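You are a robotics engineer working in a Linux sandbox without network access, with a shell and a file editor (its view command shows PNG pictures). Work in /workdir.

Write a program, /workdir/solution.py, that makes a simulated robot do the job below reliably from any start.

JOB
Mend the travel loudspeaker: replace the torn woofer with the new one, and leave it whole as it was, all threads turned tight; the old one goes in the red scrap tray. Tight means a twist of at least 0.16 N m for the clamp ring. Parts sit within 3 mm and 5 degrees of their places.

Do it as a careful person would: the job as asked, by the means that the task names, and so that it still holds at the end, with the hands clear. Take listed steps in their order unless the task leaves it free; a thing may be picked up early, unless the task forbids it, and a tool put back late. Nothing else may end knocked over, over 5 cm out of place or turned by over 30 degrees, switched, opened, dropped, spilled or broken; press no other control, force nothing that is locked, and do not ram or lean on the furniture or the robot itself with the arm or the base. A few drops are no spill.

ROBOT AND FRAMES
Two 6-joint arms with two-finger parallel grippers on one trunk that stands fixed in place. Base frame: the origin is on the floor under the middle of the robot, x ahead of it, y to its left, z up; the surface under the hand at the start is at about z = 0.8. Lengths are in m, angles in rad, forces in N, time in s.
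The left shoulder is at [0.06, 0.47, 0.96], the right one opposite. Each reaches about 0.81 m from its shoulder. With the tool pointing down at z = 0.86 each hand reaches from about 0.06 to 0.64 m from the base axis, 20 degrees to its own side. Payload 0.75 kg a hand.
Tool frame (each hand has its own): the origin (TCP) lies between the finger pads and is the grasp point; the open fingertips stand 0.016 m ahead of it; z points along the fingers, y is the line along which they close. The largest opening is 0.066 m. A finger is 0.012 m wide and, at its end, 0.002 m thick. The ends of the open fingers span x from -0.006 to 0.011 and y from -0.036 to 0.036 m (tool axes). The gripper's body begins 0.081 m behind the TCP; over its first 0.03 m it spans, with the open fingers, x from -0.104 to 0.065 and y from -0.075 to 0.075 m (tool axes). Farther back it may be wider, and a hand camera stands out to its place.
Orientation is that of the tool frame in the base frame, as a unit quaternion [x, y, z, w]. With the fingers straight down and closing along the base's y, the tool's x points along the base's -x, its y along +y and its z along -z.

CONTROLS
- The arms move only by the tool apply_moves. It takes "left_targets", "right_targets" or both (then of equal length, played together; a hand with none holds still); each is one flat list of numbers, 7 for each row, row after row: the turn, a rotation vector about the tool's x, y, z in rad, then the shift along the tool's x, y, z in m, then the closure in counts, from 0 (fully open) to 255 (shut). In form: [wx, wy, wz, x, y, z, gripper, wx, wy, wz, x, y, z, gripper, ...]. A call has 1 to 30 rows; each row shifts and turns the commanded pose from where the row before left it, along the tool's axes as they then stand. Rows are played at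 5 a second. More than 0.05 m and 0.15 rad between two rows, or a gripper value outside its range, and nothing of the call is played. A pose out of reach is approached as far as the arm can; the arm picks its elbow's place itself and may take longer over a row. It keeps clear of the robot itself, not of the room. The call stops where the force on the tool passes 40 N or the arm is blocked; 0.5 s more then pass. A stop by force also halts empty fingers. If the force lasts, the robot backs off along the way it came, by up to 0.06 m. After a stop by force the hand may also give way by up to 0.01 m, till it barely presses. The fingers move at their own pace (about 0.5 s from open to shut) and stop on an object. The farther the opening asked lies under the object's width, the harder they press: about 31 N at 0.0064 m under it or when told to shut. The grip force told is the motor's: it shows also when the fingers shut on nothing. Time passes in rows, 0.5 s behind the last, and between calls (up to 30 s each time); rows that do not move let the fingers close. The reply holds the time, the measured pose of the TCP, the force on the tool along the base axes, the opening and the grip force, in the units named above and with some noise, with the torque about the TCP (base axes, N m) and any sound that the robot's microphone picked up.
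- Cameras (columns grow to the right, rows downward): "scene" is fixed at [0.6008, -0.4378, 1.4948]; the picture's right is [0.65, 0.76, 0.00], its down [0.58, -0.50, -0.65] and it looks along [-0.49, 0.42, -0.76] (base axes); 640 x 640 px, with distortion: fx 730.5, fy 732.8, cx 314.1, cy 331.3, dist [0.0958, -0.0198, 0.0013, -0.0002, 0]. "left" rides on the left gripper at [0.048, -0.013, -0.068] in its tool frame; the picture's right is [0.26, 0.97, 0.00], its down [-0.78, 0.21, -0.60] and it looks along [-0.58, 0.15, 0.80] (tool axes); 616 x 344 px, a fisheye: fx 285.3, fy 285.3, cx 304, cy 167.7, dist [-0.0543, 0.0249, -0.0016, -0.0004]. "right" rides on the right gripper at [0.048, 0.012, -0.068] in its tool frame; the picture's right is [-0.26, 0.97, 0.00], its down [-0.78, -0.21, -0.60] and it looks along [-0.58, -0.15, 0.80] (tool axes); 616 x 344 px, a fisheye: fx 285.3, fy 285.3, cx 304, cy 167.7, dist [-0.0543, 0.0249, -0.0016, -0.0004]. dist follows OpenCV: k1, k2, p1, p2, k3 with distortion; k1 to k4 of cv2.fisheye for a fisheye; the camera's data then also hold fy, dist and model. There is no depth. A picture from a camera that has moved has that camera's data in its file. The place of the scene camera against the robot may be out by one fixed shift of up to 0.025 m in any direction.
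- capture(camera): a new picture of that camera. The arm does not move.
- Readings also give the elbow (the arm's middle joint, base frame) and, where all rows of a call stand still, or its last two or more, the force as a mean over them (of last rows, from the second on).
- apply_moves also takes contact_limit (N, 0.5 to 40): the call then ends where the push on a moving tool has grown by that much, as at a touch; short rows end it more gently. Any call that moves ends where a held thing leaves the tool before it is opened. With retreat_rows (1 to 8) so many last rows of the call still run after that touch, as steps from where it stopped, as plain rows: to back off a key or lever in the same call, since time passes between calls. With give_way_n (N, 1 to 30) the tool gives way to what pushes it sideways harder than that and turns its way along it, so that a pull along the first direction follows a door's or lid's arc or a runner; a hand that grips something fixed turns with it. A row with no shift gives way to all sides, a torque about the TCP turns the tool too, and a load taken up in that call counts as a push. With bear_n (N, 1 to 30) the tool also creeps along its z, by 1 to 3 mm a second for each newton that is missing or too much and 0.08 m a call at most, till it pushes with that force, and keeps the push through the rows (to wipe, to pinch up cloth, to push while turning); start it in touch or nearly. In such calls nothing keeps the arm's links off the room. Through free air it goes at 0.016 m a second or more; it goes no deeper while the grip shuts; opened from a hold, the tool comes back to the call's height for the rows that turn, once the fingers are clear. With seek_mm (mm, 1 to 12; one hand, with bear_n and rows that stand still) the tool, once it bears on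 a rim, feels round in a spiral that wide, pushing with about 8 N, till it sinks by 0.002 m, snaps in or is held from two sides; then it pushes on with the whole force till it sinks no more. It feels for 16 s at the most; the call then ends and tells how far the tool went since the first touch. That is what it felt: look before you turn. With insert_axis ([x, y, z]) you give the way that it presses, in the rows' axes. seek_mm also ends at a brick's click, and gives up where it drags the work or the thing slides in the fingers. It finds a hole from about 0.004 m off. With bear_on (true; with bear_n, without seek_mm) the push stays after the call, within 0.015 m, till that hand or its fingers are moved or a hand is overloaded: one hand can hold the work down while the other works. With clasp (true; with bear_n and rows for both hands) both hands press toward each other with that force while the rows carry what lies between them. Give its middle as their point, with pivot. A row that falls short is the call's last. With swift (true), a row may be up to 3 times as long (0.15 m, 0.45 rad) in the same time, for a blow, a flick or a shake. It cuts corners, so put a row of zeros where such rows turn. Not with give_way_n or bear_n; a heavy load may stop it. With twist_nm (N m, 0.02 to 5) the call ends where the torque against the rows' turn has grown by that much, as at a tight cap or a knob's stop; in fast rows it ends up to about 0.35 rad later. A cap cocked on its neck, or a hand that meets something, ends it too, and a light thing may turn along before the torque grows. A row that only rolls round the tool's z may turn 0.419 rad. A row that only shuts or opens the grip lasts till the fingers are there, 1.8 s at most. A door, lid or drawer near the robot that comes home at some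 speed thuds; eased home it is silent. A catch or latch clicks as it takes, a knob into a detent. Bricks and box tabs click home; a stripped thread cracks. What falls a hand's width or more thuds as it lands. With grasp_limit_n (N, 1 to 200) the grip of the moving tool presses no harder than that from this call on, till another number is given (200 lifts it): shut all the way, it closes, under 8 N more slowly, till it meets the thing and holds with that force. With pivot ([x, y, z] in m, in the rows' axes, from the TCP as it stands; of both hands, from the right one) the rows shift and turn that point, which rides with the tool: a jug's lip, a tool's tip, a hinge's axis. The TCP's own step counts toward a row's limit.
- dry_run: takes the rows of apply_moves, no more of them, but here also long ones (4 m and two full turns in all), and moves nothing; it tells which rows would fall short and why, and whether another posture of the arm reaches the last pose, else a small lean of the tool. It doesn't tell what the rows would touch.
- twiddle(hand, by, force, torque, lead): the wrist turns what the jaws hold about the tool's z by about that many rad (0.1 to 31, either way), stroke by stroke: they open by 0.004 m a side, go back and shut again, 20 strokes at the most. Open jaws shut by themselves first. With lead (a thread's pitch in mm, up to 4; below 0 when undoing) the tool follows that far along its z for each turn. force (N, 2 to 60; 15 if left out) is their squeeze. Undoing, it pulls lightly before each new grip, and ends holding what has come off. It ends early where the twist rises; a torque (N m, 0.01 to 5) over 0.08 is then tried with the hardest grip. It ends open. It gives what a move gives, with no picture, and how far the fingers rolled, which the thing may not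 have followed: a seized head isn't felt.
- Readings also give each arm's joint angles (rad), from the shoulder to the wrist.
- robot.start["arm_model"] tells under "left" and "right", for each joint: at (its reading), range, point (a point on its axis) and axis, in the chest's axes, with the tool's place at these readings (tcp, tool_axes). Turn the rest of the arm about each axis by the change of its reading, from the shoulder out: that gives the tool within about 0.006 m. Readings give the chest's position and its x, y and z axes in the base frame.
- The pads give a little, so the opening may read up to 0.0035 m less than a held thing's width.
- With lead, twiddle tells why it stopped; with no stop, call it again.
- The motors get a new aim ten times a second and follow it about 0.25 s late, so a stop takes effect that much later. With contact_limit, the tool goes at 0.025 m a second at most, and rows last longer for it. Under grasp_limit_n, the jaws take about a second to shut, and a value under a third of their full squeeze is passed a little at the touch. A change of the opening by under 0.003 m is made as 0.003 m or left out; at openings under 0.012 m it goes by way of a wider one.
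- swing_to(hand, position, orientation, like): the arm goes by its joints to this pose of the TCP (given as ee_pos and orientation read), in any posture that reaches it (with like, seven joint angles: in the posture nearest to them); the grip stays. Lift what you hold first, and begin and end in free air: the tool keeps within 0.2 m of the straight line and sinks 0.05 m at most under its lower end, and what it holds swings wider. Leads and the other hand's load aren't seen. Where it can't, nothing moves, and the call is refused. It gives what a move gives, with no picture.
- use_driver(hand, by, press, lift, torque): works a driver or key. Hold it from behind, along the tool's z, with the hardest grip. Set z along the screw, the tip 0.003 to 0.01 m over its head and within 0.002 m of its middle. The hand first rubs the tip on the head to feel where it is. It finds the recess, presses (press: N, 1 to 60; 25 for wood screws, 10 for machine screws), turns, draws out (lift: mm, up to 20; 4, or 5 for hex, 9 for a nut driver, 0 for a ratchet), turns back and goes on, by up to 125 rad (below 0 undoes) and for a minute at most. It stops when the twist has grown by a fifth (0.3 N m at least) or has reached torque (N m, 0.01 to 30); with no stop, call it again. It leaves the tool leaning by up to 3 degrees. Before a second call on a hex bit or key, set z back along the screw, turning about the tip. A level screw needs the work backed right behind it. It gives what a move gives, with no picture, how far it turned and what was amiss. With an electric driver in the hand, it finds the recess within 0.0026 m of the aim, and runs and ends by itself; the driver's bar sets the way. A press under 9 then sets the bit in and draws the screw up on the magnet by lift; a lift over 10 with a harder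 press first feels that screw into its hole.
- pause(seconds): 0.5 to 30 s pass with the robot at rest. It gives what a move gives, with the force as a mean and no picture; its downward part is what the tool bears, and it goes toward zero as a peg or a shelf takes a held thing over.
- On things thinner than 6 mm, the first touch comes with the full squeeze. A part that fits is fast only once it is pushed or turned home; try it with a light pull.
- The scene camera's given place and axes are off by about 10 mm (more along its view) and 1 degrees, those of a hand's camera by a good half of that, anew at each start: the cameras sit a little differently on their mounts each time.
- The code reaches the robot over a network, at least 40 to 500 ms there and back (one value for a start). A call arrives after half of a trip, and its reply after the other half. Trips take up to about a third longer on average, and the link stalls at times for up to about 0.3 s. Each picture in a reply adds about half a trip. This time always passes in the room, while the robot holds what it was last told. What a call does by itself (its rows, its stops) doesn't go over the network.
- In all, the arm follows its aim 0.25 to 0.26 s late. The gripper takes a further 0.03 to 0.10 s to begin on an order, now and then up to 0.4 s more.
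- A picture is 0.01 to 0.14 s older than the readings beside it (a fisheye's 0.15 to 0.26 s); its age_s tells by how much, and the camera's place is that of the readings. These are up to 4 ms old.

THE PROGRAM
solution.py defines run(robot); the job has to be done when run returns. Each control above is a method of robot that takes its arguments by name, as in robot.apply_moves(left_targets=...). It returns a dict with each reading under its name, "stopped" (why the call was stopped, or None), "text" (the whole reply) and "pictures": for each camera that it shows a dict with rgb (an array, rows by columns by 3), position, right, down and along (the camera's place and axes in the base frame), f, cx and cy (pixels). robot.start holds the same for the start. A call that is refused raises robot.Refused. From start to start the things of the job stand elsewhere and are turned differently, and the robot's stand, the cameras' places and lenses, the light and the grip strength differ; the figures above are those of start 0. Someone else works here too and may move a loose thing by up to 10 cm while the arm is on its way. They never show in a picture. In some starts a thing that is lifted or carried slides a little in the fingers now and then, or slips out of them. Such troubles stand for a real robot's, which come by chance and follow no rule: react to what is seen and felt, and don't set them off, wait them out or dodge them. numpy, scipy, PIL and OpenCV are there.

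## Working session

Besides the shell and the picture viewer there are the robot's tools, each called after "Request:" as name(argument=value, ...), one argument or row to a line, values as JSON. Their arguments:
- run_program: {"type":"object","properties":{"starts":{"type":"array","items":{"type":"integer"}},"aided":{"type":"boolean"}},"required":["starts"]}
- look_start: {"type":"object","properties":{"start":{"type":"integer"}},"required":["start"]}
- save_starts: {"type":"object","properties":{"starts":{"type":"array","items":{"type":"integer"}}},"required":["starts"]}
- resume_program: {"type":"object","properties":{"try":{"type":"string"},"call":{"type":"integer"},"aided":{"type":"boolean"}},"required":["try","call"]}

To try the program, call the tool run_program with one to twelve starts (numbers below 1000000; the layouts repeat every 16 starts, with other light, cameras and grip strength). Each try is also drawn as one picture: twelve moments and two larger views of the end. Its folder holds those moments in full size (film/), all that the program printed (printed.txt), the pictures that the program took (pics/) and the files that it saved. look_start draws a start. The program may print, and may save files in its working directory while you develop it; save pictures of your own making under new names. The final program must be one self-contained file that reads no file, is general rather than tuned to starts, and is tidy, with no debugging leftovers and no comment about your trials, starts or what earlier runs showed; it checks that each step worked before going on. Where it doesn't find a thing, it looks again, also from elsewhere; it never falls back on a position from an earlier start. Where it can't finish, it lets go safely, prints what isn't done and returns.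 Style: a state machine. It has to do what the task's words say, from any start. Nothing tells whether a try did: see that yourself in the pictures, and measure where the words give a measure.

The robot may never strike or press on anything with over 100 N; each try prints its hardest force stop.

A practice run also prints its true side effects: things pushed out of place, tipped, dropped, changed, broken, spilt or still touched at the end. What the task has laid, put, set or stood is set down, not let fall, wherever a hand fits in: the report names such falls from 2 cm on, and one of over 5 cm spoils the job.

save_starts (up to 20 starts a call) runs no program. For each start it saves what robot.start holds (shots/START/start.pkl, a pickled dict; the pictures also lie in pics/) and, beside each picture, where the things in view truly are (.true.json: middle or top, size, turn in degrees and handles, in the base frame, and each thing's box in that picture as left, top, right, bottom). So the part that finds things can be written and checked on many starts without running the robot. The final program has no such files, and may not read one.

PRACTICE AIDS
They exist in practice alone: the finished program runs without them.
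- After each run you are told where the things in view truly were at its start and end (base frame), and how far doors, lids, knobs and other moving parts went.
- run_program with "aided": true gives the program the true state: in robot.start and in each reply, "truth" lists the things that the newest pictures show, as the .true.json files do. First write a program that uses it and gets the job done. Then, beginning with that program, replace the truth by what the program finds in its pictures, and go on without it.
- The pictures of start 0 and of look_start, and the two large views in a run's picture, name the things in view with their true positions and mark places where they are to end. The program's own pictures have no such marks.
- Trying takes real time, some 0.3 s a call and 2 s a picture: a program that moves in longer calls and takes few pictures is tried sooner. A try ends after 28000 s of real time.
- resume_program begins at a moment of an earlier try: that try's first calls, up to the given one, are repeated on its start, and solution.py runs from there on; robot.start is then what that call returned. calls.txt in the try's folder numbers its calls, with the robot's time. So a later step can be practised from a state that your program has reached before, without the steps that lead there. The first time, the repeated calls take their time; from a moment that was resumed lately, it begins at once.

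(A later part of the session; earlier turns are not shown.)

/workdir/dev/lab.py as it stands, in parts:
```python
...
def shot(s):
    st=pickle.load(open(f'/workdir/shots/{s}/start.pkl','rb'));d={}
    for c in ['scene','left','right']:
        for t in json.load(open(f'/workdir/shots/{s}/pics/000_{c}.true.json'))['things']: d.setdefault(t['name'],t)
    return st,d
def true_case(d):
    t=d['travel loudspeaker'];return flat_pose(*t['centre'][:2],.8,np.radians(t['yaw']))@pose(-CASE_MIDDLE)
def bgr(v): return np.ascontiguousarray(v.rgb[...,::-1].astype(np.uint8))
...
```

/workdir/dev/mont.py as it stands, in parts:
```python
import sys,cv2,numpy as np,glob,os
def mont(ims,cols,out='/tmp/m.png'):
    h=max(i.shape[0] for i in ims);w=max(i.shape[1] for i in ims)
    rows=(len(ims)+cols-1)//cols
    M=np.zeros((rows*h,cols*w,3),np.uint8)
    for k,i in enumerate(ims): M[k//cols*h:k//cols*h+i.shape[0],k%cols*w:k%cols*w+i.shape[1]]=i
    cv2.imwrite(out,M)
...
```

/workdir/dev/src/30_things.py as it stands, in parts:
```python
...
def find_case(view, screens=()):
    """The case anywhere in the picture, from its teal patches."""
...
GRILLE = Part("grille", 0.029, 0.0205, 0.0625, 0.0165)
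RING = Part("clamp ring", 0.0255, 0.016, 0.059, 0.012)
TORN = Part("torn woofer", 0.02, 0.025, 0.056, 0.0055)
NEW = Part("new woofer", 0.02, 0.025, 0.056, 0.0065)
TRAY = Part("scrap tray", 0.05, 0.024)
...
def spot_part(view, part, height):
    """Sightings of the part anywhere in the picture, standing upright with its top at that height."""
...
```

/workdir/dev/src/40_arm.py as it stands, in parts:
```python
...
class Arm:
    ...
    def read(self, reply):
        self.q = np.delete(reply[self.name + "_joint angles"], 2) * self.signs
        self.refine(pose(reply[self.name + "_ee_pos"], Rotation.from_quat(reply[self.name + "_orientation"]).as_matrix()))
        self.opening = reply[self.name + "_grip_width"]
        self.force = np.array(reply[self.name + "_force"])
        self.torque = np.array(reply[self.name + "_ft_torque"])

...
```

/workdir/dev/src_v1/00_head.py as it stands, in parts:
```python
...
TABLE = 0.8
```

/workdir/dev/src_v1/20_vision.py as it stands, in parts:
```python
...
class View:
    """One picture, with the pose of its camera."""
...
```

```bash
cd /workdir; cat dev/src/50_cell*; echo ------------; cat dev/src_v1/50_cell.py
```

```text
# ---------------------------------------------------------------- what is known of the arms and the bench

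ERROR_SPREAD = np.r_[np.radians([2.5, 1.0, 1.5, 3.5, 3.5, 3.0]), 0.004, 0.004, 0.003]
ROBOT_BASE = Solid(None, pose(), (0.2, 0.65), 0.0, TABLE + 0.035)
MAP_STEP = 0.004
MAP_AXES = (np.arange(0.16, 0.72, MAP_STEP), np.arange(-0.52, 0.52, MAP_STEP), [TABLE])
MAP = grid(*MAP_AXES)


class Place(Enum):
    CASE = "in the speaker"
    BENCH = "on the bench"
    TRAY = "in the tray"
    HAND = "in a hand"
    UNKNOWN = "out of sight"


class Cell:
    """Where the things are, and one Kalman filter over both arms' reading errors and the case's place."""

    def __init__(self, robot):
        self.robot = robot
        self.left, self.right = self.arms = [Arm(robot, name, robot.start) for name in ("left", "right")]
        self.left.other, self.right.other = self.right, self.left
        self.case = None
        self.doubt = np.diag(np.r_[ERROR_SPREAD, ERROR_SPREAD, 0.02, 0.02, 0.05] ** 2)
        self.where = {GRILLE: Place.CASE, RING: Place.CASE, TORN: Place.CASE, NEW: Place.UNKNOWN, TRAY: Place.UNKNOWN}
        self.frames = {}
        self.bare = np.zeros(len(MAP), bool)

    def case_may_have_moved(self, distance):
        self.doubt[18:, 18:] += np.diag([distance, distance, distance * 8]) ** 2

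    def learn(self, arm, seen):
        """Take in a sighting of the case; returns the case's pose as that arm now places it."""
        in_tool = inverse(arm.tool()) @ seen.frame
        first = 9 * self.arms.index(arm)
        rows = np.zeros((6, 21))
        rows[:, first:first + 6] = -arm.chain.jacobian(arm.q + arm.error[:6], seen.frame[:3, 3])
        rows[:3, first + 6:first + 9] = -np.eye(3)
        rows[[0, 1, 5], [18, 19, 20]] = 1
        noise = seen.covariance + np.diag(spread(0.0005, 0.0005, 0.2, 0.25) ** 2)
        self.doubt[first:first + 9, first:first + 9] += np.diag((0.03 * ERROR_SPREAD) ** 2)
        miss = gap(seen.frame, self.case)
        if miss @ np.linalg.solve(rows @ self.doubt @ rows.T + noise, miss) > 30:
            self.case_may_have_moved(0.1)
        total = rows @ self.doubt @ rows.T + noise
        if miss @ np.linalg.solve(total, miss) < 40:
            gain = self.doubt @ rows.T @ np.linalg.inv(total)
            change = gain @ miss
            self.doubt = self.doubt - gain @ rows @ self.doubt
            self.left.error, self.right.error = self.left.error + change[:9], self.right.error + change[9:18]
            self.case = nudge(self.case, np.array([*change[18:20], 0, 0, 0, change[20]]))
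        return arm.tool() @ in_tool

    def measure_case(self, view, reach, screens=()):
        """The best sighting of the case within about `reach` of its known place, else anywhere in the view."""
        outline = case_outline(screens)
        searched = search_case(view, self.case, reach, min(reach, 0.024), 8 * reach, screens)
        fits = [fit_outline(view, self.case, outline, spread(0.004, 0.003, 1.0, 3)),
                fit_outline(view, searched, outline, spread(0.01, 0.25 * reach, 90 * reach, 6))]
        if not any(fit and fit.share > 0.55 for fit in fits):
            fits.append(find_case(view, screens))
        seen = max(filter(None, fits), key=lambda fit: fit.support, default=None)
        if not seen or seen.support < 45 or seen.share < 0.35:
            return None
        grille = see_grille(view, seen.frame @ pose(Z * GRILLE.seat), 0.012) if self.grille_seated() else None
        if grille:
            foot = grille.frame @ pose(-Z * GRILLE.seat)
            foot = foot @ flat_pose(0, 0, 0, yaw_of(inverse(foot) @ seen.frame))
            tilt = np.degrees(np.sqrt(grille.covariance[3, 3] + grille.covariance[4, 4]))
            firm = fit_outline(view, foot, outline, spread(0.0003, 0.0003, tilt, 3), (3.5, 2.5))
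            if firm and firm.support > 0.8 * seen.support:
                return firm
        return seen

    def sight_case(self, arm, view, reach=0.012, screens=()):
        """Measure the case in this view, whose pose is brought up to date; returns the case's pose, or None."""
        seen = self.measure_case(view, reach, screens)
        if seen is None:
            return None
        case = self.learn(arm, seen)
        view.frame = arm.tool() @ arm.mount
        return case

    def grille_seated(self):
        return self.where[GRILLE] is Place.CASE and self.where[TORN] is Place.CASE

    def outermost(self):
        """The part that covers the others in the case."""
        return next((part for part in (GRILLE, RING, TORN, NEW) if self.where[part] is Place.CASE), NECK)

    def frame_of(self, part):
        in_case = part is NECK or self.where[part] is Place.CASE
        return self.case @ pose(Z * part.seat) if in_case else self.frames[part]

    def note(self, part, frame):
        """Keep in mind that the part stands there, on the bench or in the tray."""
        in_tray = part is not TRAY and self.in_tray(frame[:3, 3])
        self.where[part] = Place.TRAY if in_tray else Place.BENCH
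        self.frames[part] = flat_pose(*frame[:2, 3], TABLE + part.height + TRAY_FLOOR * in_tray, yaw_of(frame))

    def in_tray(self, point):
        return TRAY in self.frames and abs(apply(inverse(self.frames[TRAY]), point)[:2]).max() < TRAY.radius

    def solids(self, without=()):
        found = [ROBOT_BASE]
        if self.case is not None:
            outer = self.outermost()
            half = (np.diff(CASE_ENDS)[0] / 2 - CASE_CORNER, CASE_HALF_WIDTH - CASE_CORNER)
            found += [Solid(Place.CASE, self.case @ pose(CASE_MIDDLE), half, CASE_CORNER, TABLE + CASE_TOP + 0.002),
                      Solid(Place.CASE, self.case, (0, 0), outer.radius, TABLE + outer.seat + THREAD_LENGTH * (outer is RING))]
        for part, frame in self.frames.items():
            if part is TRAY:
                found += [Solid(TRAY, frame @ flat_pose(0, 0, 0, side) @ pose(X * 0.048), (0, 0.048), 0.002, frame[2, 3])
                          for side in np.arange(4) * np.pi / 2]
            elif self.where[part] in (Place.BENCH, Place.TRAY):
                found.append(Solid(part, frame, (0, 0), part.radius, frame[2, 3]))
        return [solid for solid in found if solid.owner not in without]

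    def map_bench(self, view):
        """Mark as bare bench what looks bright and colourless in this view."""
        pixels = view.pixels(MAP)
        sight = MAP - view.frame[:3, 3]
        near = view.shows(pixels) & (np.linalg.norm(sight, axis=1) < 3 * view.frame[2, 3] - 3 * TABLE)
        self.bare |= near & (sample(view.smooth.min(0) * view.neutral, pixels) > 0.72)

    def bare_radius(self, bare):
        """For each place of the map, how far the bench is bare all round it."""
        bare = ndimage.binary_closing(bare.reshape(len(MAP_AXES[0]), -1))
        return ndimage.distance_transform_edt(bare).ravel() * MAP_STEP

    def free_spots(self, part, arms):
        """Places where the part can be set down for these arms, the handiest first."""
        room = np.min([solid.distance(MAP) for solid in self.solids([part])], axis=0) - part.radius
        bare = self.bare_radius(self.bare) - part.radius
        cost = apart(MAP, self.case[:3, 3]) + 3 * np.maximum(0.035 - room, 0) + 3 * np.maximum(0.02 - bare, 0)
        for arm in arms:
            cost += 2 * np.maximum(apart(MAP, arm.chain.shoulder) - 0.52, 0)
        cost[(room < 0.015) | (bare < 0.004)] = np.inf
        while np.isfinite(cost.min()):
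            spot = MAP[cost.argmin()]
            cost[apart(MAP, spot) < 0.02] = np.inf
            if not self.in_tray(spot):
                yield spot
------------


# ---------------------------------------------------------------- the two arms at the bench

PARKED = np.array([0.0, -0.35, 2.0, 0.0, 1.3, 0.0])
FREE_HEIGHT = TABLE + 0.085         # above everything on the near part of the bench
TIP = np.array([0.0037, 0.0, 0.016])
ERROR_SPREAD = np.r_[np.radians([2.5, 1.0, 1.5, 3.5, 3.5, 3.0]), 0.004, 0.004, 0.003]


class Cell:
    """Both arms, and one Kalman filter over their reading errors and the case's place."""

    def __init__(self, robot):
        self.robot = robot
        self.left, self.right = self.arms = [Arm(robot, name, robot.start) for name in ("left", "right")]
        self.left.other, self.right.other = self.right, self.left
        self.case = None
        self.doubt = np.diag(np.r_[ERROR_SPREAD, ERROR_SPREAD, 0.02, 0.02, 0.05] ** 2)

    def case_may_have_moved(self, distance=0.02):
        self.doubt[18:, 18:] += np.diag([distance, distance, distance * 8]) ** 2

    def learn(self, arm, seen):
        """Take in a sighting of the case; returns the case's pose as that arm now places it."""
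        in_tool = inverse(arm.tool()) @ seen.frame
        first = 9 * self.arms.index(arm)
        rows = np.zeros((6, 21))
        rows[:, first:first + 6] = -arm.chain.jacobian(arm.q + arm.error[:6], seen.frame[:3, 3])
        rows[:3, first + 6:first + 9] = -np.eye(3)
        rows[[0, 1, 5], [18, 19, 20]] = 1
        noise = seen.covariance + np.diag(spread(0.0005, 0.0005, 0.2, 0.25) ** 2)
        self.doubt[first:first + 9, first:first + 9] += np.diag((0.03 * ERROR_SPREAD) ** 2)
        miss = gap(seen.frame, self.case)
        if miss @ np.linalg.solve(rows @ self.doubt @ rows.T + noise, miss) > 30:
            self.case_may_have_moved(0.05)
        total = rows @ self.doubt @ rows.T + noise
        if miss @ np.linalg.solve(total, miss) < 40:
            gain = self.doubt @ rows.T @ np.linalg.inv(total)
            change = gain @ miss
            self.doubt = self.doubt - gain @ rows @ self.doubt
            self.left.error, self.right.error = self.left.error + change[:9], self.right.error + change[9:18]
            self.case = nudge(self.case, np.array([*change[18:20], 0, 0, 0, change[20]]))
        return arm.tool() @ in_tool

    def route(self, arm, goal, below=0.0):
        """A way through the joints that stays as high as its ends; `below` is what hangs under the hand."""
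        def lowest(q):
            balls = arm_balls(arm, q, arm.opening)
            return (balls[:, 2] - balls[:, 3]).min()

        way = gap(arm.tool(goal), arm.tool())
        count = int(max(abs(goal - arm.q).max() / 0.11, np.linalg.norm(way[:3]) / 0.03)) + 1
        floor = min(lowest(arm.q), lowest(goal), FREE_HEIGHT + below)
        path = np.linspace(arm.q, goal, count + 1)[1:]
        for q in path[:-1]:
            for _ in range(3):
                q[1] -= max(0.0, floor - lowest(q)) / 0.4
        return list(path)

    def arms_gap(self, arm, path):
        other = arm_balls(arm.other, arm.other.q, arm.other.opening)
        return ball_gap(np.array([arm_balls(arm, q, arm.opening) for q in path]), other).min()

    def travel(self, arm, goal, below=0.0, make_room=True):
        """Through free air to these joint readings; the other arm makes room if it has to."""
        path = self.route(arm, goal, below)
        if self.arms_gap(arm, path) < (0.03 if make_room else 0.0):
            if not make_room:
                raise Trouble("the hands are in each other's way")
            self.park(arm.other)
        reply = arm.follow(path, rest=1)
        if reply["stopped"] or abs(arm.q - goal).max() > 0.12:
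            raise Trouble(f"the {arm.name} arm did not get through: {reply['stopped']}")

    def rise(self, arm, height=FREE_HEIGHT):
        """Bring the fingertips up to that height, drawing the hand in where the arm is stretched."""
        tool = arm.tool()
        missing = height - apply(tool, TIP)[2]
        inward = unit((arm.chain.shoulder - tool[:3, 3]) * [1, 1, 0])
        for share in (0, 0.25, 0.5, 1) if missing > 0.004 else ():
            path = arm.line(shifted(tool, (Z + inward * share) * missing))
            if path is not None and path[-1][2] > 0.196 + 0.2 * (share < 1):
                arm.follow(path)
                return

    def park(self, arm):
        goal = np.r_[PARKED[:5], np.clip(arm.q[5], -1.5, 1.5)]
        if abs(arm.q - goal).max() > 0.1:
            self.rise(arm)
            drawn_in = np.r_[arm.q[0], goal[1:]]
            ways = [self.route(arm, goal), self.route(arm, drawn_in) + list(np.linspace(drawn_in, goal, 10)[1:])]
            arm.follow(max(ways, key=lambda way: min(self.arms_gap(arm, way), 0.03)))

    def viewpoints(self, arm, point, distance):
        """Joint readings at which the camera sees the point between the fingertips, with how steeply."""
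        camera = arm.mount[:3, 3]
        sight = unit(TIP + X * 0.008 - camera)
        for heading, lean in grid(np.radians(np.arange(0, 360, 20)), np.radians([-35, -20, -5, 10, 25, 40])):
            axes = hand_axes(heading, lean)
            q = arm.joints_for(pose(point - axes @ (camera + sight * distance), axes))
            if posture_ok(q, 0.15):
                balls = arm_balls(arm, q, WIDEST)
                if (balls[:, 2] - balls[:, 3]).min() > FREE_HEIGHT:
                    yield q, np.arccos(-(axes @ sight)[2])

    def go_and_look(self, arm, point, distance, unlike=()):
        """Look at the point from nearby, from a posture that differs from those in `unlike`."""
        def cost(choice):
            q, slant = choice
            same = sum(max(0.0, 1 - np.linalg.norm((q - used) * [1, 1, 1, 1.2, 1.2, 0.6])) for used in unlike)
            return slant ** 2 + 0.25 * abs(q - arm.q).max() + 0.1 * abs(q[3]) + 3 * same

        for farther in (1.0, 1.25, 1.6, 2.0):
            choices = list(self.viewpoints(arm, point, distance * farther))
            if choices:
                self.rise(arm)
                self.travel(arm, min(choices, key=cost)[0])
                return arm.look()
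        return None

    def sight_case(self, arm, view, grille_on=False, screens=(), reach=0.0):
        """Measure the case in this view; returns its pose as that arm places it, or None."""
        start, deviation = self.case, spread(0.004, 0.003, 1.0, 3)
        if reach:
            start, deviation = search_case(view, start, reach, min(reach, 0.024), 8 * reach, screens), spread(0.01, 0.01, 4, 6)
        seen = fit_outline(view, start, case_outline(screens), deviation)
        if not seen or seen.support < 45 or seen.share < 0.4:
            return None
        grille = see_grille(view, seen.frame @ pose(Z * GRILLE.seat), 0.012) if grille_on else None
        if grille:
            foot = grille.frame @ pose(-Z * GRILLE.seat)
            foot = foot @ flat_pose(0, 0, 0, yaw_of(inverse(foot) @ seen.frame))
            tilt = np.degrees(np.sqrt(grille.covariance[3, 3] + grille.covariance[4, 4]))
            firm = fit_outline(view, foot, case_outline(screens), spread(0.0003, 0.0003, tilt, 3), (3.5, 2.5))
            if firm and firm.support > 0.8 * seen.support:
                seen = firm
        return self.learn(arm, seen)
```

```bash
cd /workdir; cat dev/exp_common.py dev/e8.py dev/e10.py
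```

```text
PAD = np.array([0.003, 0.0, 0.007])
def survey(c):
    c.case = find_case(View(c.robot.start['pictures']['scene'])).frame
    c.case = flat_pose(*c.case[:2, 3], TABLE, yaw_of(c.case))
    for arm in c.arms:
        views = []; used = []; pics = [c.robot.start['pictures'][arm.name]]
        for d in (0.22, 0.19, 0.17):
            c.go_and_look(arm, apply(c.case, CASE_MIDDLE + Z * 0.04), d, used); used.append(arm.q.copy())
            pics.append(arm.picture())
            if len(used) == 1:
                arm.mount = find_mount(pics, arm.stated_mount, arm.opening); D('mount', gap(arm.mount, arm.stated_mount) * _U)
            v = View(pics[-1], arm.tool() @ arm.mount)
            r = c.sight_case(arm, v, True, reach=0.045 if len(used) == 1 else 0.015)
            if r is None: D('not seen')
def at(point, axes, local): return pose(point - axes @ local, axes)
def plan_pull(c, puller):
    holder = puller.other; top = apply(c.case, Z * 0.054); spot = apply(c.case, [0.046, 0.002, CASE_TOP]); A = []; B = []
    for heading, lean in grid(np.radians(np.arange(0, 360, 15)), np.radians([-60, -45, -30, -15, 0, 15, 30, 45, 60])):
        axes = hand_axes(heading, lean)
        q = puller.joints_for(at(top, axes, PAD))
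        if abs(lean) < 0.8 and posture_ok(q) and posture_ok(puller.joints_for(at(top + Z * 0.04, axes, PAD))):
            A.append((axes, arm_balls(puller, q, WIDEST), lean ** 2 + 0.1 * abs(q[3]), heading, lean))
        q = holder.joints_for(at(spot, axes, TIP))
        if posture_ok(q) and posture_ok(holder.joints_for(at(spot + Z * 0.04, axes, TIP))):
            b = arm_balls(holder, q, 0.0)
            if (b[:, 2] - b[:, 3]).min() > TABLE + 0.03 and block_gap(b[:-4], c.case, [-.035, -.031, 0], [.097, .031, .042]) > 0.002:
                B.append((axes, b, 0.5 * lean ** 2 + 0.1 * abs(q[3]), heading, lean))
    G = np.array([ball_gap(a[1], np.array([b[1] for b in B])) for a in A])
    cost = np.array([a[2] for a in A])[:, None] + np.array([b[2] for b in B]) + 60 * np.clip(0.022 - G, 0, None)
    i, j = np.unravel_index(cost.argmin(), cost.shape); D('plan', np.degrees(A[i][3:]), np.degrees(B[j][3:]), G[i, j] * 1e3, len(A), len(B))
    return A[i][0], B[j][0]
def st(arm, tag=''):
    D(tag, arm.name, arm.tool()[:3, 3] * 1e3, 'lag', (arm.q - arm.aim - arm.sag(arm.q)) * 1e3, 'F', arm.force, 'T', (arm.torque*100), 'w', round(arm.opening * 1e3, 1))
def run(robot):
    c = Cell(robot); c.left.relax(); c.right.relax(); survey(c); P, H = c.left, c.right
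    a, b = plan_pull(c, P)
    c.travel(H, H.joints_for(at(apply(c.case, [0.041, 0.002, 0.09]), b, TIP)))
    S = c.sight_case(H, H.look(), True)
    H.set_opening(0.0)
    H.settle(at(apply(S, [0.041, 0.002, CASE_TOP + 0.008]), b, TIP), 0.001, 0.002); st(H)
    H.move(at(apply(S, [0.041, 0.002, CASE_TOP - 0.001]), b, TIP)); st(H)
    H.play([H.aim + H.load_aim(-Z * 16)], rest=2); st(H, 'press')
    c.travel(P, P.joints_for(at(apply(c.case, Z * 0.09), a, PAD)), make_room=False)
    S = c.sight_case(P, P.look(), True)
    P.move(at(apply(S, Z * 0.072), a, PAD), rest=1)
    S = c.sight_case(P, P.look(), True)
    P.settle(at(apply(S, Z * 0.054), a, PAD)); P.look()
    P.set_opening(0.0); st(P, 'shut'); P.look(); T0 = P.tool(); CK(c, 'gripped')
    for i in range(1, 14):
        P.follow([P.joints_for(shifted(T0, Z * 0.003 * i), P.q)], rest=1); st(P, 'pull'); D(H.force); P.look(); D(TR())
        if P.tool()[2, 3] > T0[2, 3] + 0.022: break
    P.move(shifted(T0, Z * 0.04)); P.look()
    c.rise(H); c.park(H)
    spot = np.array([0.45, 0.04, TABLE + 0.012])
    P.move(at(spot + Z * 0.085, a, PAD)); P.move(at(spot + Z * 0.01, a, PAD), rest=1); P.look(); D(TR())
    P.move(at(spot - Z * 0.008, a, PAD), step=0.004, contact_limit=4); st(P, 'down'); P.look(); D(TR())
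    P.set_opening(WIDEST); c.rise(P); P.relax(); P.look(); D(TR())
    for hd in (-1.0, 0.5):
        for h in (0.11, 0.075):
            c.travel(P, P.joints_for(at(apply(c.case, Z * h), hand_axes(hd, 0), TIP)))
            c.sight_case(P, P.look())
    D(TR()); CK(c, 'open')
J6 = np.eye(6)[5]
def run(robot):
    c = LOAD(robot); P = c.left
    q = P.joints_for(at(apply(c.case, Z * 0.07), hand_axes(-1.0, 0), Z * 0.016)); q[5] = 2.85
    axes = hand_axes(yaw_of(P.tool(q) @ pose(axes=about_y(np.pi))), 0)
    c.travel(P, q); tip = 0.0455
    for stroke in range(5):
        S = c.sight_case(P, P.look()); D(TR())
        if S is None: S = c.case
        S = flat_pose(*S[:3, 3], yaw_of(S))
        P.settle(at(apply(S, Z * tip), axes, Z * 0.016 + X * 0.001))
        P.set_opening(0.0); st(P, 'shut')
        P.play([P.q - P.sag(P.q) + P.load_aim(-Z * (13 if stroke == 0 else 9))], rest=1); st(P, 'press')
        n = 3 if stroke < 3 else 6
        for i in range(n):
            P.play([P.aim - J6 * 5.7 / n], rest=1); st(P, 'roll')
            if stroke >= 3: P.look(); D(TR())
        P.play([P.q - P.sag(P.q)], rest=1); st(P); CK(c, 'turned')
        if stroke == 4: break
        P.set_opening(WIDEST)
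        P.play([P.aim + J6 * 5.7]); tip = min(tip + 0.0014, 0.05)
    P.move(shifted(P.tool(), Z * 0.004), rest=2); st(P, 'lift'); P.look(); D(TR())
    P.move(shifted(P.tool(), Z * 0.02), rest=2); st(P, 'lift'); P.look(); D(TR()); CK(c, 'lifted')
```

```bash
cd /workdir; cat dev/ring_common.py dev/e12.py dev/e14.py dev/e26.py; cat dev/lab.py; cat dev/show.sh dev/rb.sh
```

```text
J6 = np.eye(6)[5]
def level(f): return flat_pose(*f[:3, 3], yaw_of(f))
def ring_seen(c, P, guess):
    v = P.look()
    s = see_part(v, RING, guess, 0.01, 0.002, 2)
    if 0: D('ring', (inverse(P.tool()) @ s.frame)[:3, 3] * 1e3, round(np.degrees(tilt_of(s.frame)), 1), round(s.share, 2), 'z', round(s.frame[2, 3] * 1e3, 1))
    return (s.frame if s else guess), v
def roll(P, centre, angle, step=0.13, **o):
    T, q, aims = P.tool(), P.q, []
    for a in np.linspace(0, angle, int(abs(angle) / step) + 2)[1:]:
        q = P.joints_for(pose(centre) @ flat_pose(0, 0, 0, -a) @ pose(-centre) @ T, q); aims.append(P.aim + q - P.q)
    return P.play(aims, rest=1, **o)
def regrip(c, P, R, q5, press):
    P.play([P.q - P.sag(P.q)], rest=1); P.set_opening(WIDEST); P.play([P.aim + J6 * (q5 - P.q[5])], rest=1)
    R, v = ring_seen(c, P, R); c.case_may_have_moved(0.01); c.case[:2, 3] = R[:2, 3]; S = c.sight_case(P, v, reach=0.015); R, v = ring_seen(c, P, level(R))
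    axes = hand_axes(yaw_of(P.tool() @ pose(axes=about_y(np.pi))), 0)
    P.settle(at(R[:3, 3] - Z * 0.012, axes, Z * 0.016))
    P.set_opening(0.0); pass
    P.play([P.q - P.sag(P.q) + P.load_aim(-Z * press)], rest=1)
    return ring_seen(c, P, level(R))[0]
def refind(c, P):
    P.look(); t = _NOW['truth']['clamp ring']['centre']
    if abs(t[2] - 0.856) > 0.003: return None
    g = pose([t[0] - 0.001, t[1] - 0.004, 0.864])
    if np.linalg.norm(gap(g, P.tool())[:2]) > 0.012:
        P.set_opening(WIDEST); P.relax(); P.move(shifted(P.tool(), Z * 0.03)); P.move(at(g[:3, 3] + Z * 0.015, c.axes, Z * 0.016), rest=1)
    t = _NOW['truth']['travel loudspeaker']; c.case = flat_pose(*g[:2, 3], TABLE, np.radians(t['yaw'] - 1.3))
    return level(ring_seen(c, P, g)[0])

def rel(): 
    T = _NOW['truth']; return round(np.degrees(wrap(np.radians(T['clamp ring']['yaw'] - T['travel loudspeaker']['yaw']))))
def seat(c, P, axis, held, mode, off, h):
    axes = hand_axes(yaw_of(P.tool() @ pose(axes=about_y(np.pi))), 0)
    P.settle(at(axis + Z * 0.012, axes, held), 0.001, 0.002); R, v = ring_seen(c, P, pose(axis + Z * 0.012)); held = (inverse(P.tool()) @ R)[:3, 3]
    P.settle(at(axis + Z * h + axes[:, 0] * off, axes, held), 0.0005, 0.0006); R, v = ring_seen(c, P, pose(axis + Z * h)); D('A', mode, 'rel', rel(), (R[:3, 3] - axis) * 1e3, TR())
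    if mode == 'drop': P.set_opening(0.056)
    else:
        for f in (4, 8): r = P.play([P.q - P.sag(P.q) + P.load_aim(-Z * f)], rest=1)
    R = refind(c, P); D('B', TR()); return R
J6 = np.eye(6)[5]
def level(f): return flat_pose(*f[:3, 3], yaw_of(f))
def pick(c, P, part, guess, axes, pad):
    c.travel(P, P.joints_for(at(guess + Z * 0.03, axes, pad)))
    s = see_part(P.look(), part, pose(guess), 0.03, 0.002, 2); D('see', s.frame[:3, 3] * 1e3, s.share)
    P.move(at(s.frame[:3, 3] + Z * 0.008, axes, pad), rest=1)
    s = see_part(P.look(), part, s.frame, 0.01, 0.002, 2); D('see', s.frame[:3, 3] * 1e3, s.share)
    P.settle(at(s.frame[:3, 3] - Z * part.grip, axes, pad), 0.001)
    P.set_opening(0.0); st(P, 'shut'); held = inverse(P.tool()) @ s.frame; D('held', held[:3, 3] * 1e3)
    P.move(shifted(P.tool(), Z * 0.08), rest=1)
    s = see_part(P.look(), part, P.tool() @ held, 0.006, 0.002, 3); held = inverse(P.tool()) @ s.frame; D('held', held[:3, 3] * 1e3, np.degrees(tilt_of(s.frame)), s.share)
    return held
def run(robot):
    c = LOAD(robot); P = c.left
    axes = hand_axes(-1.0, 0); pad = np.array([0.003, 0, 0.016])
    held = pick(c, P, NEW, np.array([0.248, 0.015, 0.825]), axes, pad)
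    c.travel(P, P.joints_for(at(apply(c.case, Z * 0.085), axes, held[:3, 3])), 0.02)
    for h in (0.077,):
        v = P.look(); S = c.sight_case(P, v, screens=[(P.tool() @ held, 0.022, -0.026, 0.001)]); D(TR())
        s = see_part(v, NEW, P.tool() @ held, 0.006, 0.002, 3); held = inverse(P.tool()) @ s.frame; D('held', held[:3, 3] * 1e3, np.degrees(tilt_of(s.frame)), s.share)
        P.settle(at(apply(S, Z * h), axes, held[:3, 3]), 0.001)
    S = c.sight_case(P, P.look(), screens=[(P.tool() @ held, 0.022, -0.026, 0.001)]); S = level(S)
    P.settle(at(apply(S, Z * 0.0585), axes, held[:3, 3])); st(P); P.look(); D(TR())
    P.move(at(apply(S, Z * 0.053), axes, held[:3, 3]), step=0.003, rest=1); st(P, 'down'); P.look(); D(TR())
    P.play([P.q - P.sag(P.q)], rest=1); P.set_opening(WIDEST); st(P, 'open'); v = P.look(); D(TR())
    S = c.sight_case(P, v); s = see_part(v, NEW, S @ pose(Z * NEW.seat), 0.006, 0.002, 3); D('in case', gap(s.frame, S) * _U)
    c.rise(P); v = P.look(); S = c.sight_case(P, v); s = see_part(v, NEW, S @ pose(Z * NEW.seat), 0.006, 0.002, 3); D('in case', gap(s.frame, S) * _U)
    q = P.joints_for(at(apply(c.case, Z * 0.07), hand_axes(-1.0, 0), Z * 0.016)); q[5] = -2.7
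    axes = hand_axes(yaw_of(P.tool(q) @ pose(axes=about_y(np.pi))), 0)
    q = P.joints_for(at(np.array([0.463, 0.125, 0.9]), axes, pad), q); D('q', q)
    pad = np.array([0.001, 0, 0.016])
    if joint_room(q) < 0.05:
        q[5] = -2.7; axes2 = hand_axes(yaw_of(P.tool(q) @ pose(axes=about_y(np.pi))), 0)
    else: axes2 = axes
    c.travel(P, q)
    held = pick(c, P, RING, np.array([0.463, 0.125, 0.816]), axes2, pad)
    c.travel(P, P.joints_for(at(apply(c.case, Z * 0.082), axes, held[:3, 3]), P.q), 0.005)
    v = P.look(); S = c.sight_case(P, v, screens=[(P.tool() @ held, 0.027, -0.017, 0.001)]); D(TR())
    s = see_part(v, RING, P.tool() @ held, 0.006, 0.002, 3); held = inverse(P.tool()) @ s.frame; D('held', held[:3, 3] * 1e3, np.degrees(tilt_of(s.frame)), s.share)
    P.settle(at(apply(level(S), Z * 0.0755), axes, held[:3, 3])); P.look(); D(TR())
    c.held, c.axes, c.S = held, axes, level(S); CK(c, 'ring_over')
J6 = np.eye(6)[5]
def level(f): return flat_pose(*f[:3, 3], yaw_of(f))
def ring_seen(c, P, guess):
    v = P.look(); D(TR())
    s = see_part(v, RING, guess, 0.01, 0.002, 2)
    D('ring', (inverse(P.tool()) @ s.frame)[:3, 3] * 1e3, round(np.degrees(tilt_of(s.frame)), 1), round(s.share, 2), 'z', round(s.frame[2, 3] * 1e3, 1)); return s.frame, v
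def roll(P, centre, angle, step=0.13, **o):
    T, q, aims = P.tool(), P.q, []
    for a in np.linspace(0, angle, int(abs(angle) / step) + 2)[1:]:
        q = P.joints_for(pose(centre) @ flat_pose(0, 0, 0, -a) @ pose(-centre) @ T, q); aims.append(P.aim + q - P.q)
    return P.play(aims, rest=1, **o)
def regrip(c, P, R, q5, press):
    P.play([P.q - P.sag(P.q)], rest=1); P.set_opening(WIDEST); P.play([P.aim + J6 * (q5 - P.q[5])], rest=1)
    R, v = ring_seen(c, P, R); c.case_may_have_moved(0.01); c.case[:2, 3] = R[:2, 3]; S = c.sight_case(P, v, reach=0.015); R, v = ring_seen(c, P, level(R))
    axes = hand_axes(yaw_of(P.tool() @ pose(axes=about_y(np.pi))), 0)
    P.settle(at(R[:3, 3] - Z * 0.012, axes, Z * 0.016))
    P.set_opening(0.0); st(P, 'shut')
    P.play([P.q - P.sag(P.q) + P.load_aim(-Z * press)], rest=1); st(P, 'press')
    return ring_seen(c, P, level(R))[0]
def run(robot):
    c = LOAD(robot); P = c.left; held, axes, S = c.held, c.axes, c.S
    P.settle(at(apply(S, Z * 0.067), axes, held[:3, 3])); st(P); R, v = ring_seen(c, P, P.tool() @ held)
    for f in (4, 6, 8, 10):
        P.play([P.q - P.sag(P.q) + P.load_aim(-Z * f)], rest=1); st(P, 'press'); R, v = ring_seen(c, P, P.tool() @ held)
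    for stroke in range(6):
        R = regrip(c, P, R, -2.85, 9)
        for i in range(3):
            r = roll(P, R[:3, 3], 1.9, twist_nm=0.12); st(P, 'roll'); D(round(P.q[5], 2))
            if r['stopped']: break
        R, v = ring_seen(c, P, level(R))
        if r['stopped']: break
    c.R = R; CK(c, 'snug')
    P.relax(); R = regrip(c, P, R, -1.0, 12)
    for i in range(14):
        P.play([P.aim + J6 * 0.04], rest=2); st(P, 'creep'); P.look(); D(TR())
        if abs(P.torque[2]) > 0.3: break
    c.R = R; CK(c, 'tight')
_last = [None]
def ch(tag, out):
    T = _NOW['truth']; L = T['travel loudspeaker']; r = T['clamp ring']; w = T['new woofer']
    s = np.array([L['centre'][0] * 1e3, L['centre'][1] * 1e3, L['yaw'], np.degrees(wrap(np.radians(w['yaw'] - L['yaw'])))])
    d = s - (s if _last[0] is None else _last[0]); _last[0] = s; d[3] = wrap(d[3], 360)
    out.append(tag + (f" {d.round().astype(int).tolist()}" if abs(d).max() > 1.5 else '') + (f" z{r['centre'][2]*1e3:.0f}t{r['tilt']}" if tag in ('drop', 'shut', 'press', 'cw') and (abs(r['centre'][2] - .856) > .0011 or r['tilt'] > 1) else ''))
def run(robot):
    c = LOAD(robot); P = c.left; held, axes, S = c.held[:3, 3], c.axes, c.S
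    axis = apply(S, Z * 0.0635) + np.array([0.0007, 0.0003, 0]); rng = np.random.default_rng(SEED)
    for cycle in range(CYCLES):
        out = []; P.play([P.aim + J6 * (rng.uniform(-2.7, 1) - P.q[5])], rest=1)
        axes = hand_axes(yaw_of(P.tool() @ pose(axes=about_y(np.pi))), 0)
        P.move(at(axis + Z * 0.02, axes, held), rest=1); R, v = ring_seen(c, P, pose(apply(P.tool(), held))); held = (inverse(P.tool()) @ R)[:3, 3]
        S = c.sight_case(P, v, screens=[(R, 0.027, -0.017, 0.001)])
        if S is not None: axis[:2] = apply(S, Z * 0.045)[:2]
        P.settle(at(axis + Z * 0.009, axes, held), 0.0007, 0.0015, 4); P.look(); T = _NOW['truth']
        ch(f"rel{rel()} off {((np.array(T['clamp ring']['centre']) - T['new woofer']['centre']) * 1e3 - [0, 0, 13]).round().astype(int).tolist()}", out)
        P.set_opening(WIDEST); R = refind(c, P); ch('drop', out)
        if R is None: D(*out); break
        P.play([P.aim + J6 * (-1.5 - P.q[5])], rest=1); R, v = ring_seen(c, P, R); R = level(R)
        axes = hand_axes(yaw_of(P.tool() @ pose(axes=about_y(np.pi))), 0)
        P.settle(at(R[:3, 3] - Z * 0.012, axes, Z * 0.016))
        P.set_opening(0.0, grasp_limit_n=4); P.look(); ch('shut', out)
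        P.play([P.q - P.sag(P.q) + P.load_aim(-Z * 8)], rest=1, grasp_limit_n=200); R = ring_seen(c, P, R)[0]; axis = R[:3, 3]; ch('press', out)
        r = roll(P, axis, 2.0, twist_nm=0.1); P.look(); ch('cw' + (' STOP' if r['stopped'] else ''), out)
        if r['stopped']: P.relax()
        P.play([P.q - P.sag(P.q)], rest=1)
        r = roll(P, axis, -2.0 - rng.uniform(0.1, 1.0), twist_nm=0.1)
        if r['stopped']: P.relax()
        R, v = ring_seen(c, P, level(R)); axis = R[:3, 3]; T = P.tool(); held = (inverse(T) @ R)[:3, 3]; ch('ccw' + (' STOP' if r['stopped'] else ''), out)
        P.move(shifted(T, Z * 0.012), step=0.002); P.move(shifted(T, Z * 0.03), rest=1); P.look(); ch(f"up z{_NOW['truth']['travel loudspeaker']['centre'][2]*1e3:.0f}", out)
        axis[2] = 0.8635; D(' | '.join(out))
SEED, CYCLES = 1, 14
# dev helpers for offline work: exec(open('dev/lab.py').read())
import pickle,glob,time,sys,json,os
for _f in sorted(glob.glob('/workdir/dev/src/*.py')): exec(compile(open(_f).read(),_f,'exec'))
sys.path.insert(0,'/workdir/dev')
from mont import mont
np.set_printoptions(precision=2,suppress=True,linewidth=200)
U=np.array([1e3,1e3,1e3,57.3,57.3,57.3])
def shot(s):
    st=pickle.load(open(f'/workdir/shots/{s}/start.pkl','rb'));d={}
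    for c in ['scene','left','right']:
        for t in json.load(open(f'/workdir/shots/{s}/pics/000_{c}.true.json'))['things']: d.setdefault(t['name'],t)
    return st,d
def true_case(d):
    t=d['travel loudspeaker'];return flat_pose(*t['centre'][:2],.8,np.radians(t['yaw']))@pose(-CASE_MIDDLE)
def bgr(v): return np.ascontiguousarray(v.rgb[...,::-1].astype(np.uint8))
def load_run(name):
    """views of a run: list of dict(view, arm, tool, opening, truth, file)"""
    d=glob.glob(f'/workdir/runs/{name}*')[0]
    LOG,V=pickle.load(open(d+'/log.pkl','rb'))
    caps=[(k['camera'],r['pictures'][k['camera']]) for m,k,r in LOG if m=='capture']
    files=sorted(glob.glob(d+'/pics/*.png'),key=lambda f:(int(os.path.basename(f).split('_')[0]),f))[-len(caps):]
    out=[]
    for pic,name,frame,tool,opening,truth in V:
        p=dict(caps[pic-1][1]);p['rgb']=cv2.imread(files[pic-1])[...,::-1]
        out.append(dict(view=View(p,frame),arm=name,tool=tool,opening=opening,truth=truth,file=os.path.basename(files[pic-1])[:-4],pic=pic))
    return out
def rectify(v,frame,half=0.032,res=0.0001,img=None):
    a=span(half,res);g=grid(a,a);P=apply(frame,np.c_[g[:,1],-g[:,0],0*g[:,0]]);px=v.pixels(P).reshape(len(a),len(a),2).astype(np.float32)
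    return cv2.remap(bgr(v) if img is None else img,px[...,0],px[...,1],cv2.INTER_CUBIC)
#!/bin/bash
# show.sh run [from] : compact dbg.txt
sed 's/  */ /g; s/\[ /[/g; s/ \]/]/g' /workdir/runs/$1*/dbg.txt | cut -c1-${W:-210} | tail -n +${2:-1}
#!/bin/bash
W=${W:-300} /workdir/dev/show.sh $1 $2 | sed 's/| grille[^|]*//; s/| torn[^|]*//; s/ rest .*//; s/loudspeaker/L/; s/ p[0-9]* t[0-9]*//' | grep -v "learn\|settle"
```

View /workdir/start0/pics/000_scene.png

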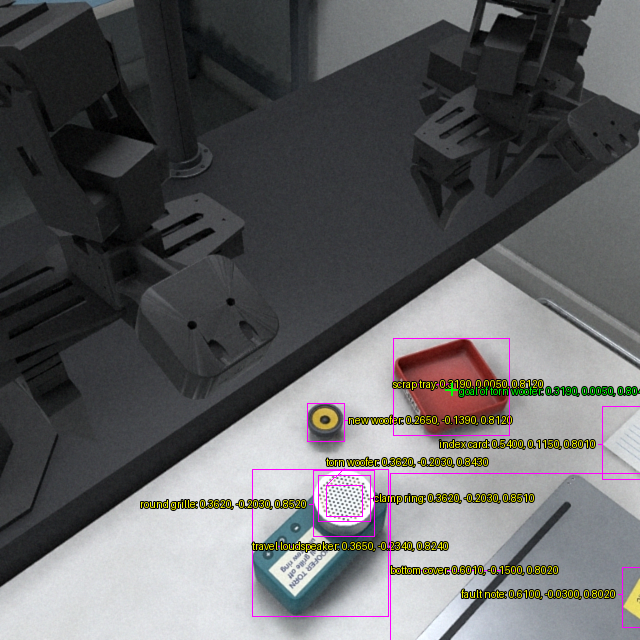

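```bash
cd /workdir; cat dev/mont.py; ls shots/0 shots/0/pics; python3 - <<'E'
exec(open('dev/lab.py').read())
ims=[]
for s in range(16):
    st,d=shot(s)
    im=bgr(View(st['pictures']['scene']))
    cv2.putText(im,str(s),(10,50),0,1.8,(0,0,255),3)
    ims.append(cv2.resize(im,(400,400),interpolation=cv2.INTER_AREA))
cv2.imwrite('/tmp/m.png',np.vstack([np.hstack(ims[i*4:i*4+4]) for i in range(4)]))
st,d=shot(0); print(st.keys()); print(d.keys())
E
```

```text
import sys,cv2,numpy as np,glob,os
def mont(ims,cols,out='/tmp/m.png'):
    h=max(i.shape[0] for i in ims);w=max(i.shape[1] for i in ims)
    rows=(len(ims)+cols-1)//cols
    M=np.zeros((rows*h,cols*w,3),np.uint8)
    for k,i in enumerate(ims): M[k//cols*h:k//cols*h+i.shape[0],k%cols*w:k%cols*w+i.shape[1]]=i
    cv2.imwrite(out,M)
if __name__=='__main__':
    cols=int(sys.argv[1]);sc=float(sys.argv[2]);ims=[]
    for f in sys.argv[3:]:
        im=cv2.imread(f);im=cv2.resize(im,None,fx=sc,fy=sc,interpolation=cv2.INTER_AREA if sc<1 else cv2.INTER_CUBIC)
        cv2.putText(im,os.path.basename(f)[:-4],(4,14),0,0.5,(0,255,255),1);ims.append(im)
    mont(ims,cols)
shots/0:
pics
start.pkl

shots/0/pics:
000_left.json
000_left.png
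000_left.true.json
000_right.json
000_right.png
000_right.true.json
000_scene.json
000_scene.png
000_scene.true.json
dict_keys(['stopped', 'text', 't', 'left_ee_pos', 'left_orientation', 'left_force', 'left_ft_torque', 'left_grip_width', 'left_finger_force', 'left_joint angles', 'left_elbow', 'right_ee_pos', 'right_orientation', 'right_force', 'right_ft_torque', 'right_grip_width', 'right_finger_force', 'right_joint angles', 'right_elbow', 'chest position', 'chest axes', 'pictures', 'arm_model'])
dict_keys(['travel loudspeaker', 'new woofer', 'clamp ring', 'round grille', 'torn woofer', 'red scrap tray', 'scrap tray', 'index card', 'screw tray', 'fault note', 'rubber stamp', 'bottom cover'])
```

View /tmp/m.png

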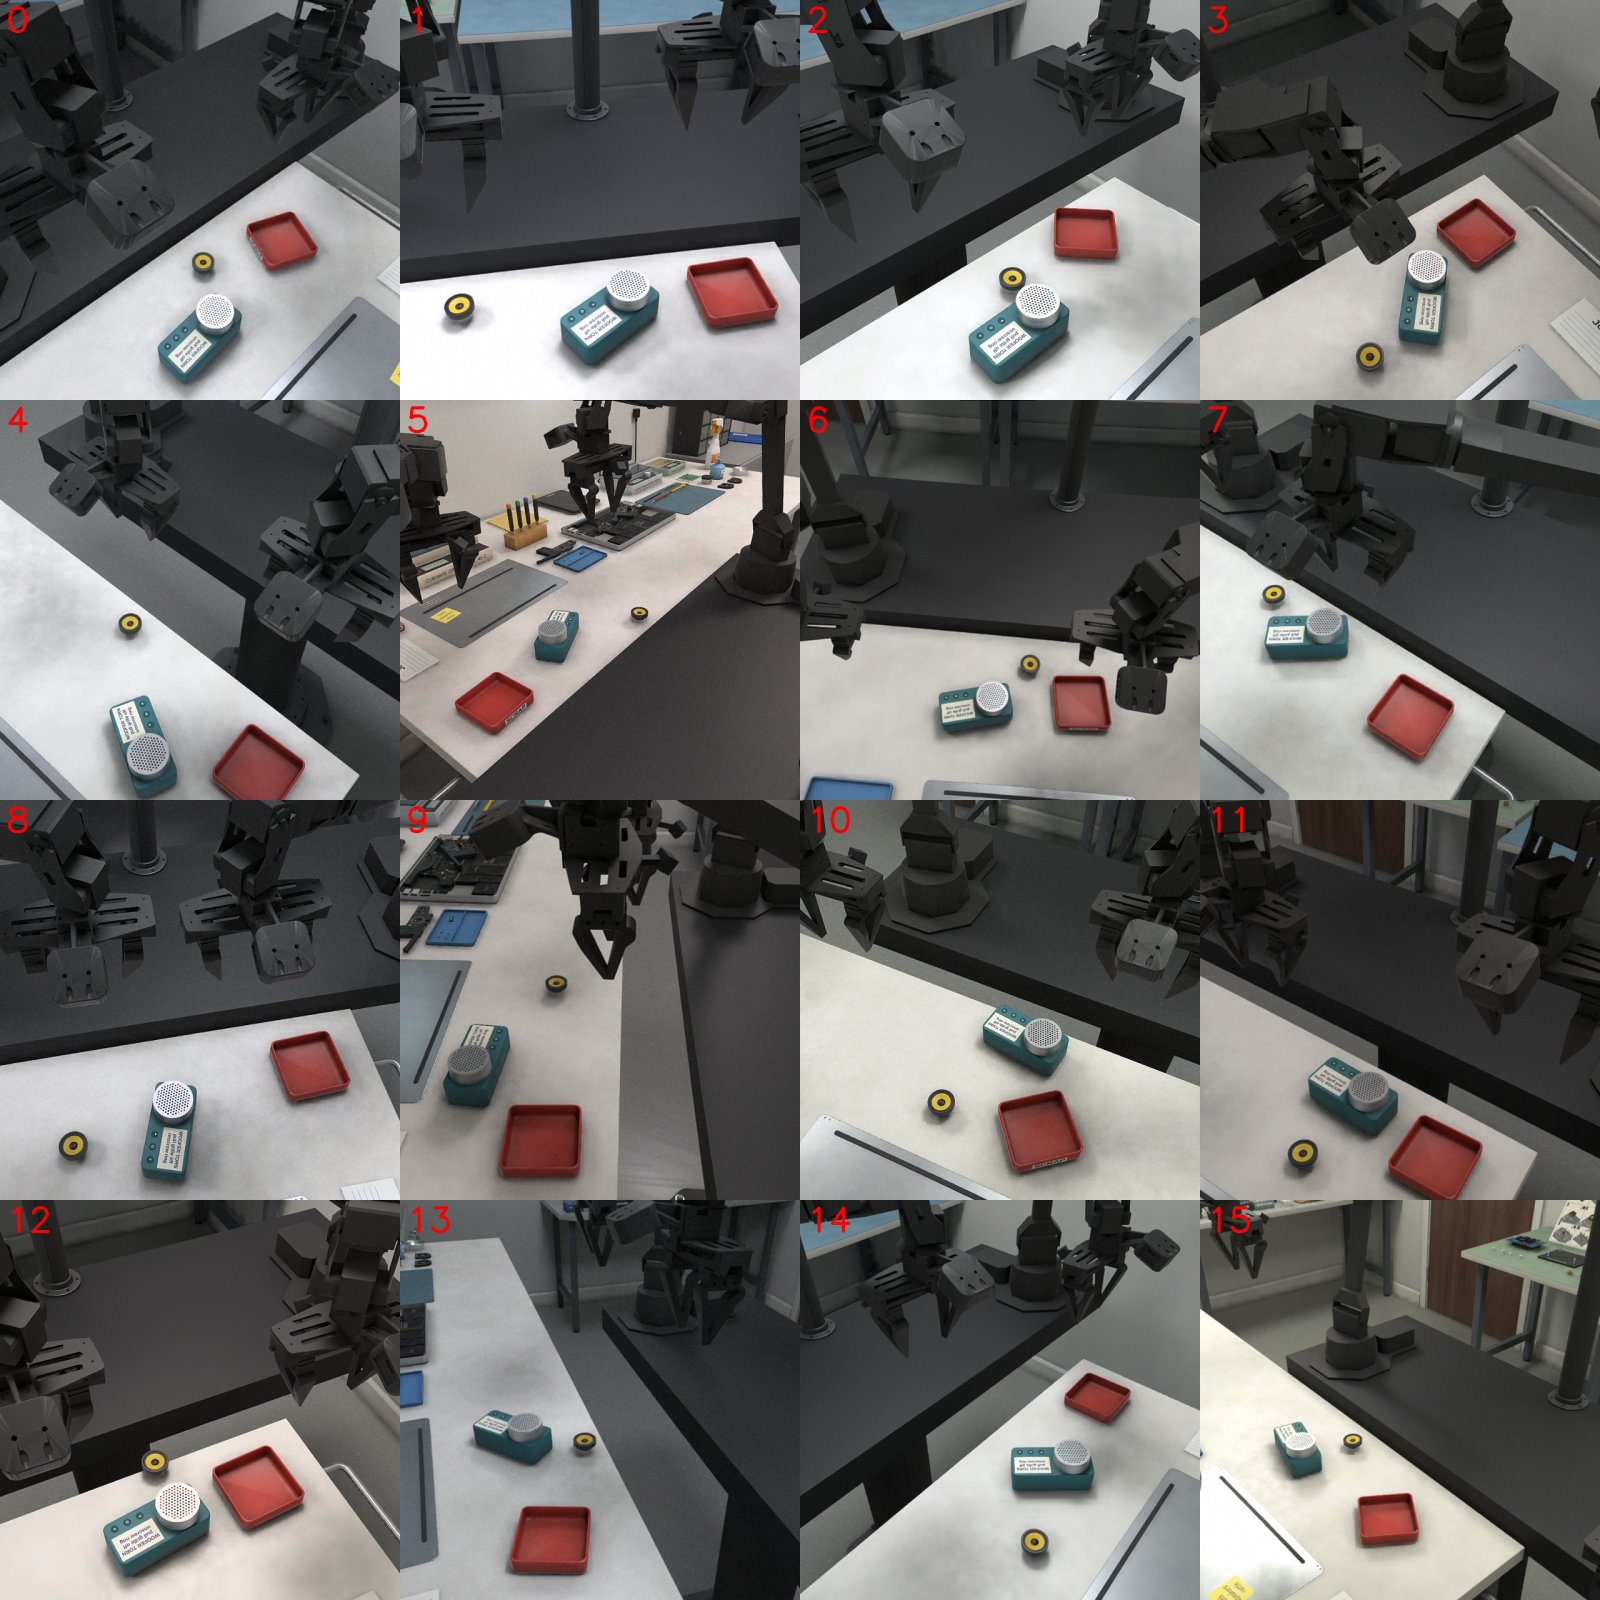

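```bash
cd /workdir; python3 - <<'E'
exec(open('dev/lab.py').read())
for s in range(16):
    st,d=shot(s); v=View(st['pictures']['scene']); t=time.time()
    c=find_case(v); t1=time.time()-t
    e=(c.frame[:2,3]-true_case(d)[:2,3])*1e3
    out=[]
    for part,name in ((NEW,'new woofer'),(TRAY,'scrap tray'),(GRILLE,'round grille'),(RING,'clamp ring'),(TORN,'torn woofer')):
        t=time.time()
        f=spot_part(v,part,TABLE+(part.height if part in (NEW,TRAY,RING,TORN) else part.seat))
        out.append(f"{part.name[:4]} "+' '.join(f"{((x.frame[:2,3]-d[name]['centre'][:2])*1e3).round().astype(int)}{x.support}/{x.share:.2f}" for x in f)+f" {time.time()-t:.1f}s")
    print(s,e.round(),f'{t1:.1f}s','|'.join(out))
E
```

```text
0 [5. 2.] 0.3s new  [4 1]72/1.00 0.1s|scra [1 3]143/0.87 0.1s|gril [4 4]91/0.75 0.2s|clam  0.0s|torn  0.4s
1 [-7. 10.] 0.4s new  [-27   5]44/0.61 0.1s|scra [-31  21]139/0.85 0.1s|gril [-8  9]111/0.92 0.1s|clam  0.0s|torn  0.3s
2 [-2. 10.] 0.3s new  [-10  16]72/1.00 0.0s|scra [-12  21]162/0.99 0.1s|gril [-5 11]117/0.97 0.1s|clam  0.0s|torn  0.3s
3 [-3. -9.] 0.3s new  [ -2 -10]72/1.00 0.0s|scra [ -1 -11]161/0.98 0.1s|gril [-4 -8]61/0.50 0.2s|clam  0.0s|torn  0.6s
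4 [ 9. -1.] 0.7s new  [ -1 -11]72/1.00 0.0s|scra [ 4 -4]122/1.01 0.1s|gril [ 9 -1]120/0.99 0.2s|clam  0.0s|torn  0.4s
5 [-13. -10.] 0.3s new  [ -2 -26]72/1.00 0.1s|scra [ -1 -19]143/0.87 0.1s|gril  0.4s|clam  0.0s|torn  0.1s
6 [  5. -16.] 0.4s new  [  8 -17]72/1.00 0.0s|scra [  5 -18]137/0.84 0.1s|gril  0.2s|clam  0.0s|torn  0.4s
7 [ 10. -20.] 0.3s new  [ -8 -53]72/1.00 0.1s|scra  0.2s|gril  0.2s|clam  0.0s|torn  0.4s
8 [ 7. -9.] 0.3s new  [10 -7]72/1.00 0.0s|scra [ 10 -12]117/0.71 0.2s|gril [ 6 -8]121/1.00 0.2s|clam  0.0s|torn  0.3s
9 [-3.  8.] 0.3s new  [-5  0]72/1.00 0.0s|scra [1 2]159/0.97 0.1s|gril  0.4s|clam  0.0s|torn  0.2s
10 [-22.  -3.] 0.3s new  [-37 -15]71/0.99 0.0s|scra [-34  -8]142/0.87 0.1s|gril  0.3s|clam  0.0s|torn  0.4s
11 [-1. -8.] 0.5s new  [ -5 -13]72/1.00 0.0s|scra [ -3 -11]142/1.01 0.1s|gril  0.1s|clam  0.0s|torn  0.3s
12 [-22.   2.] 0.3s new  [-16  -2]72/1.00 0.0s|scra [-19  -1]164/1.00 0.1s|gril [-17  -1]121/1.00 0.1s|clam  0.0s|torn  0.5s
13 [-16.  16.] 0.6s new  [-23 -18]72/1.00 0.0s|scra [-18 -13]161/0.98 0.1s|gril  0.2s|clam  0.0s|torn  0.4s
14 [-14.  15.] 0.4s new  [-11  13]72/1.00 0.0s|scra [-14   8]161/0.98 0.1s|gril  0.2s|clam  0.0s|torn  0.6sTraceback (most recent call last):
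  File "<stdin>", line 10, in <module>
  File "<stdin>", line 10, in <genexpr>
KeyError: 'scrap tray'
```

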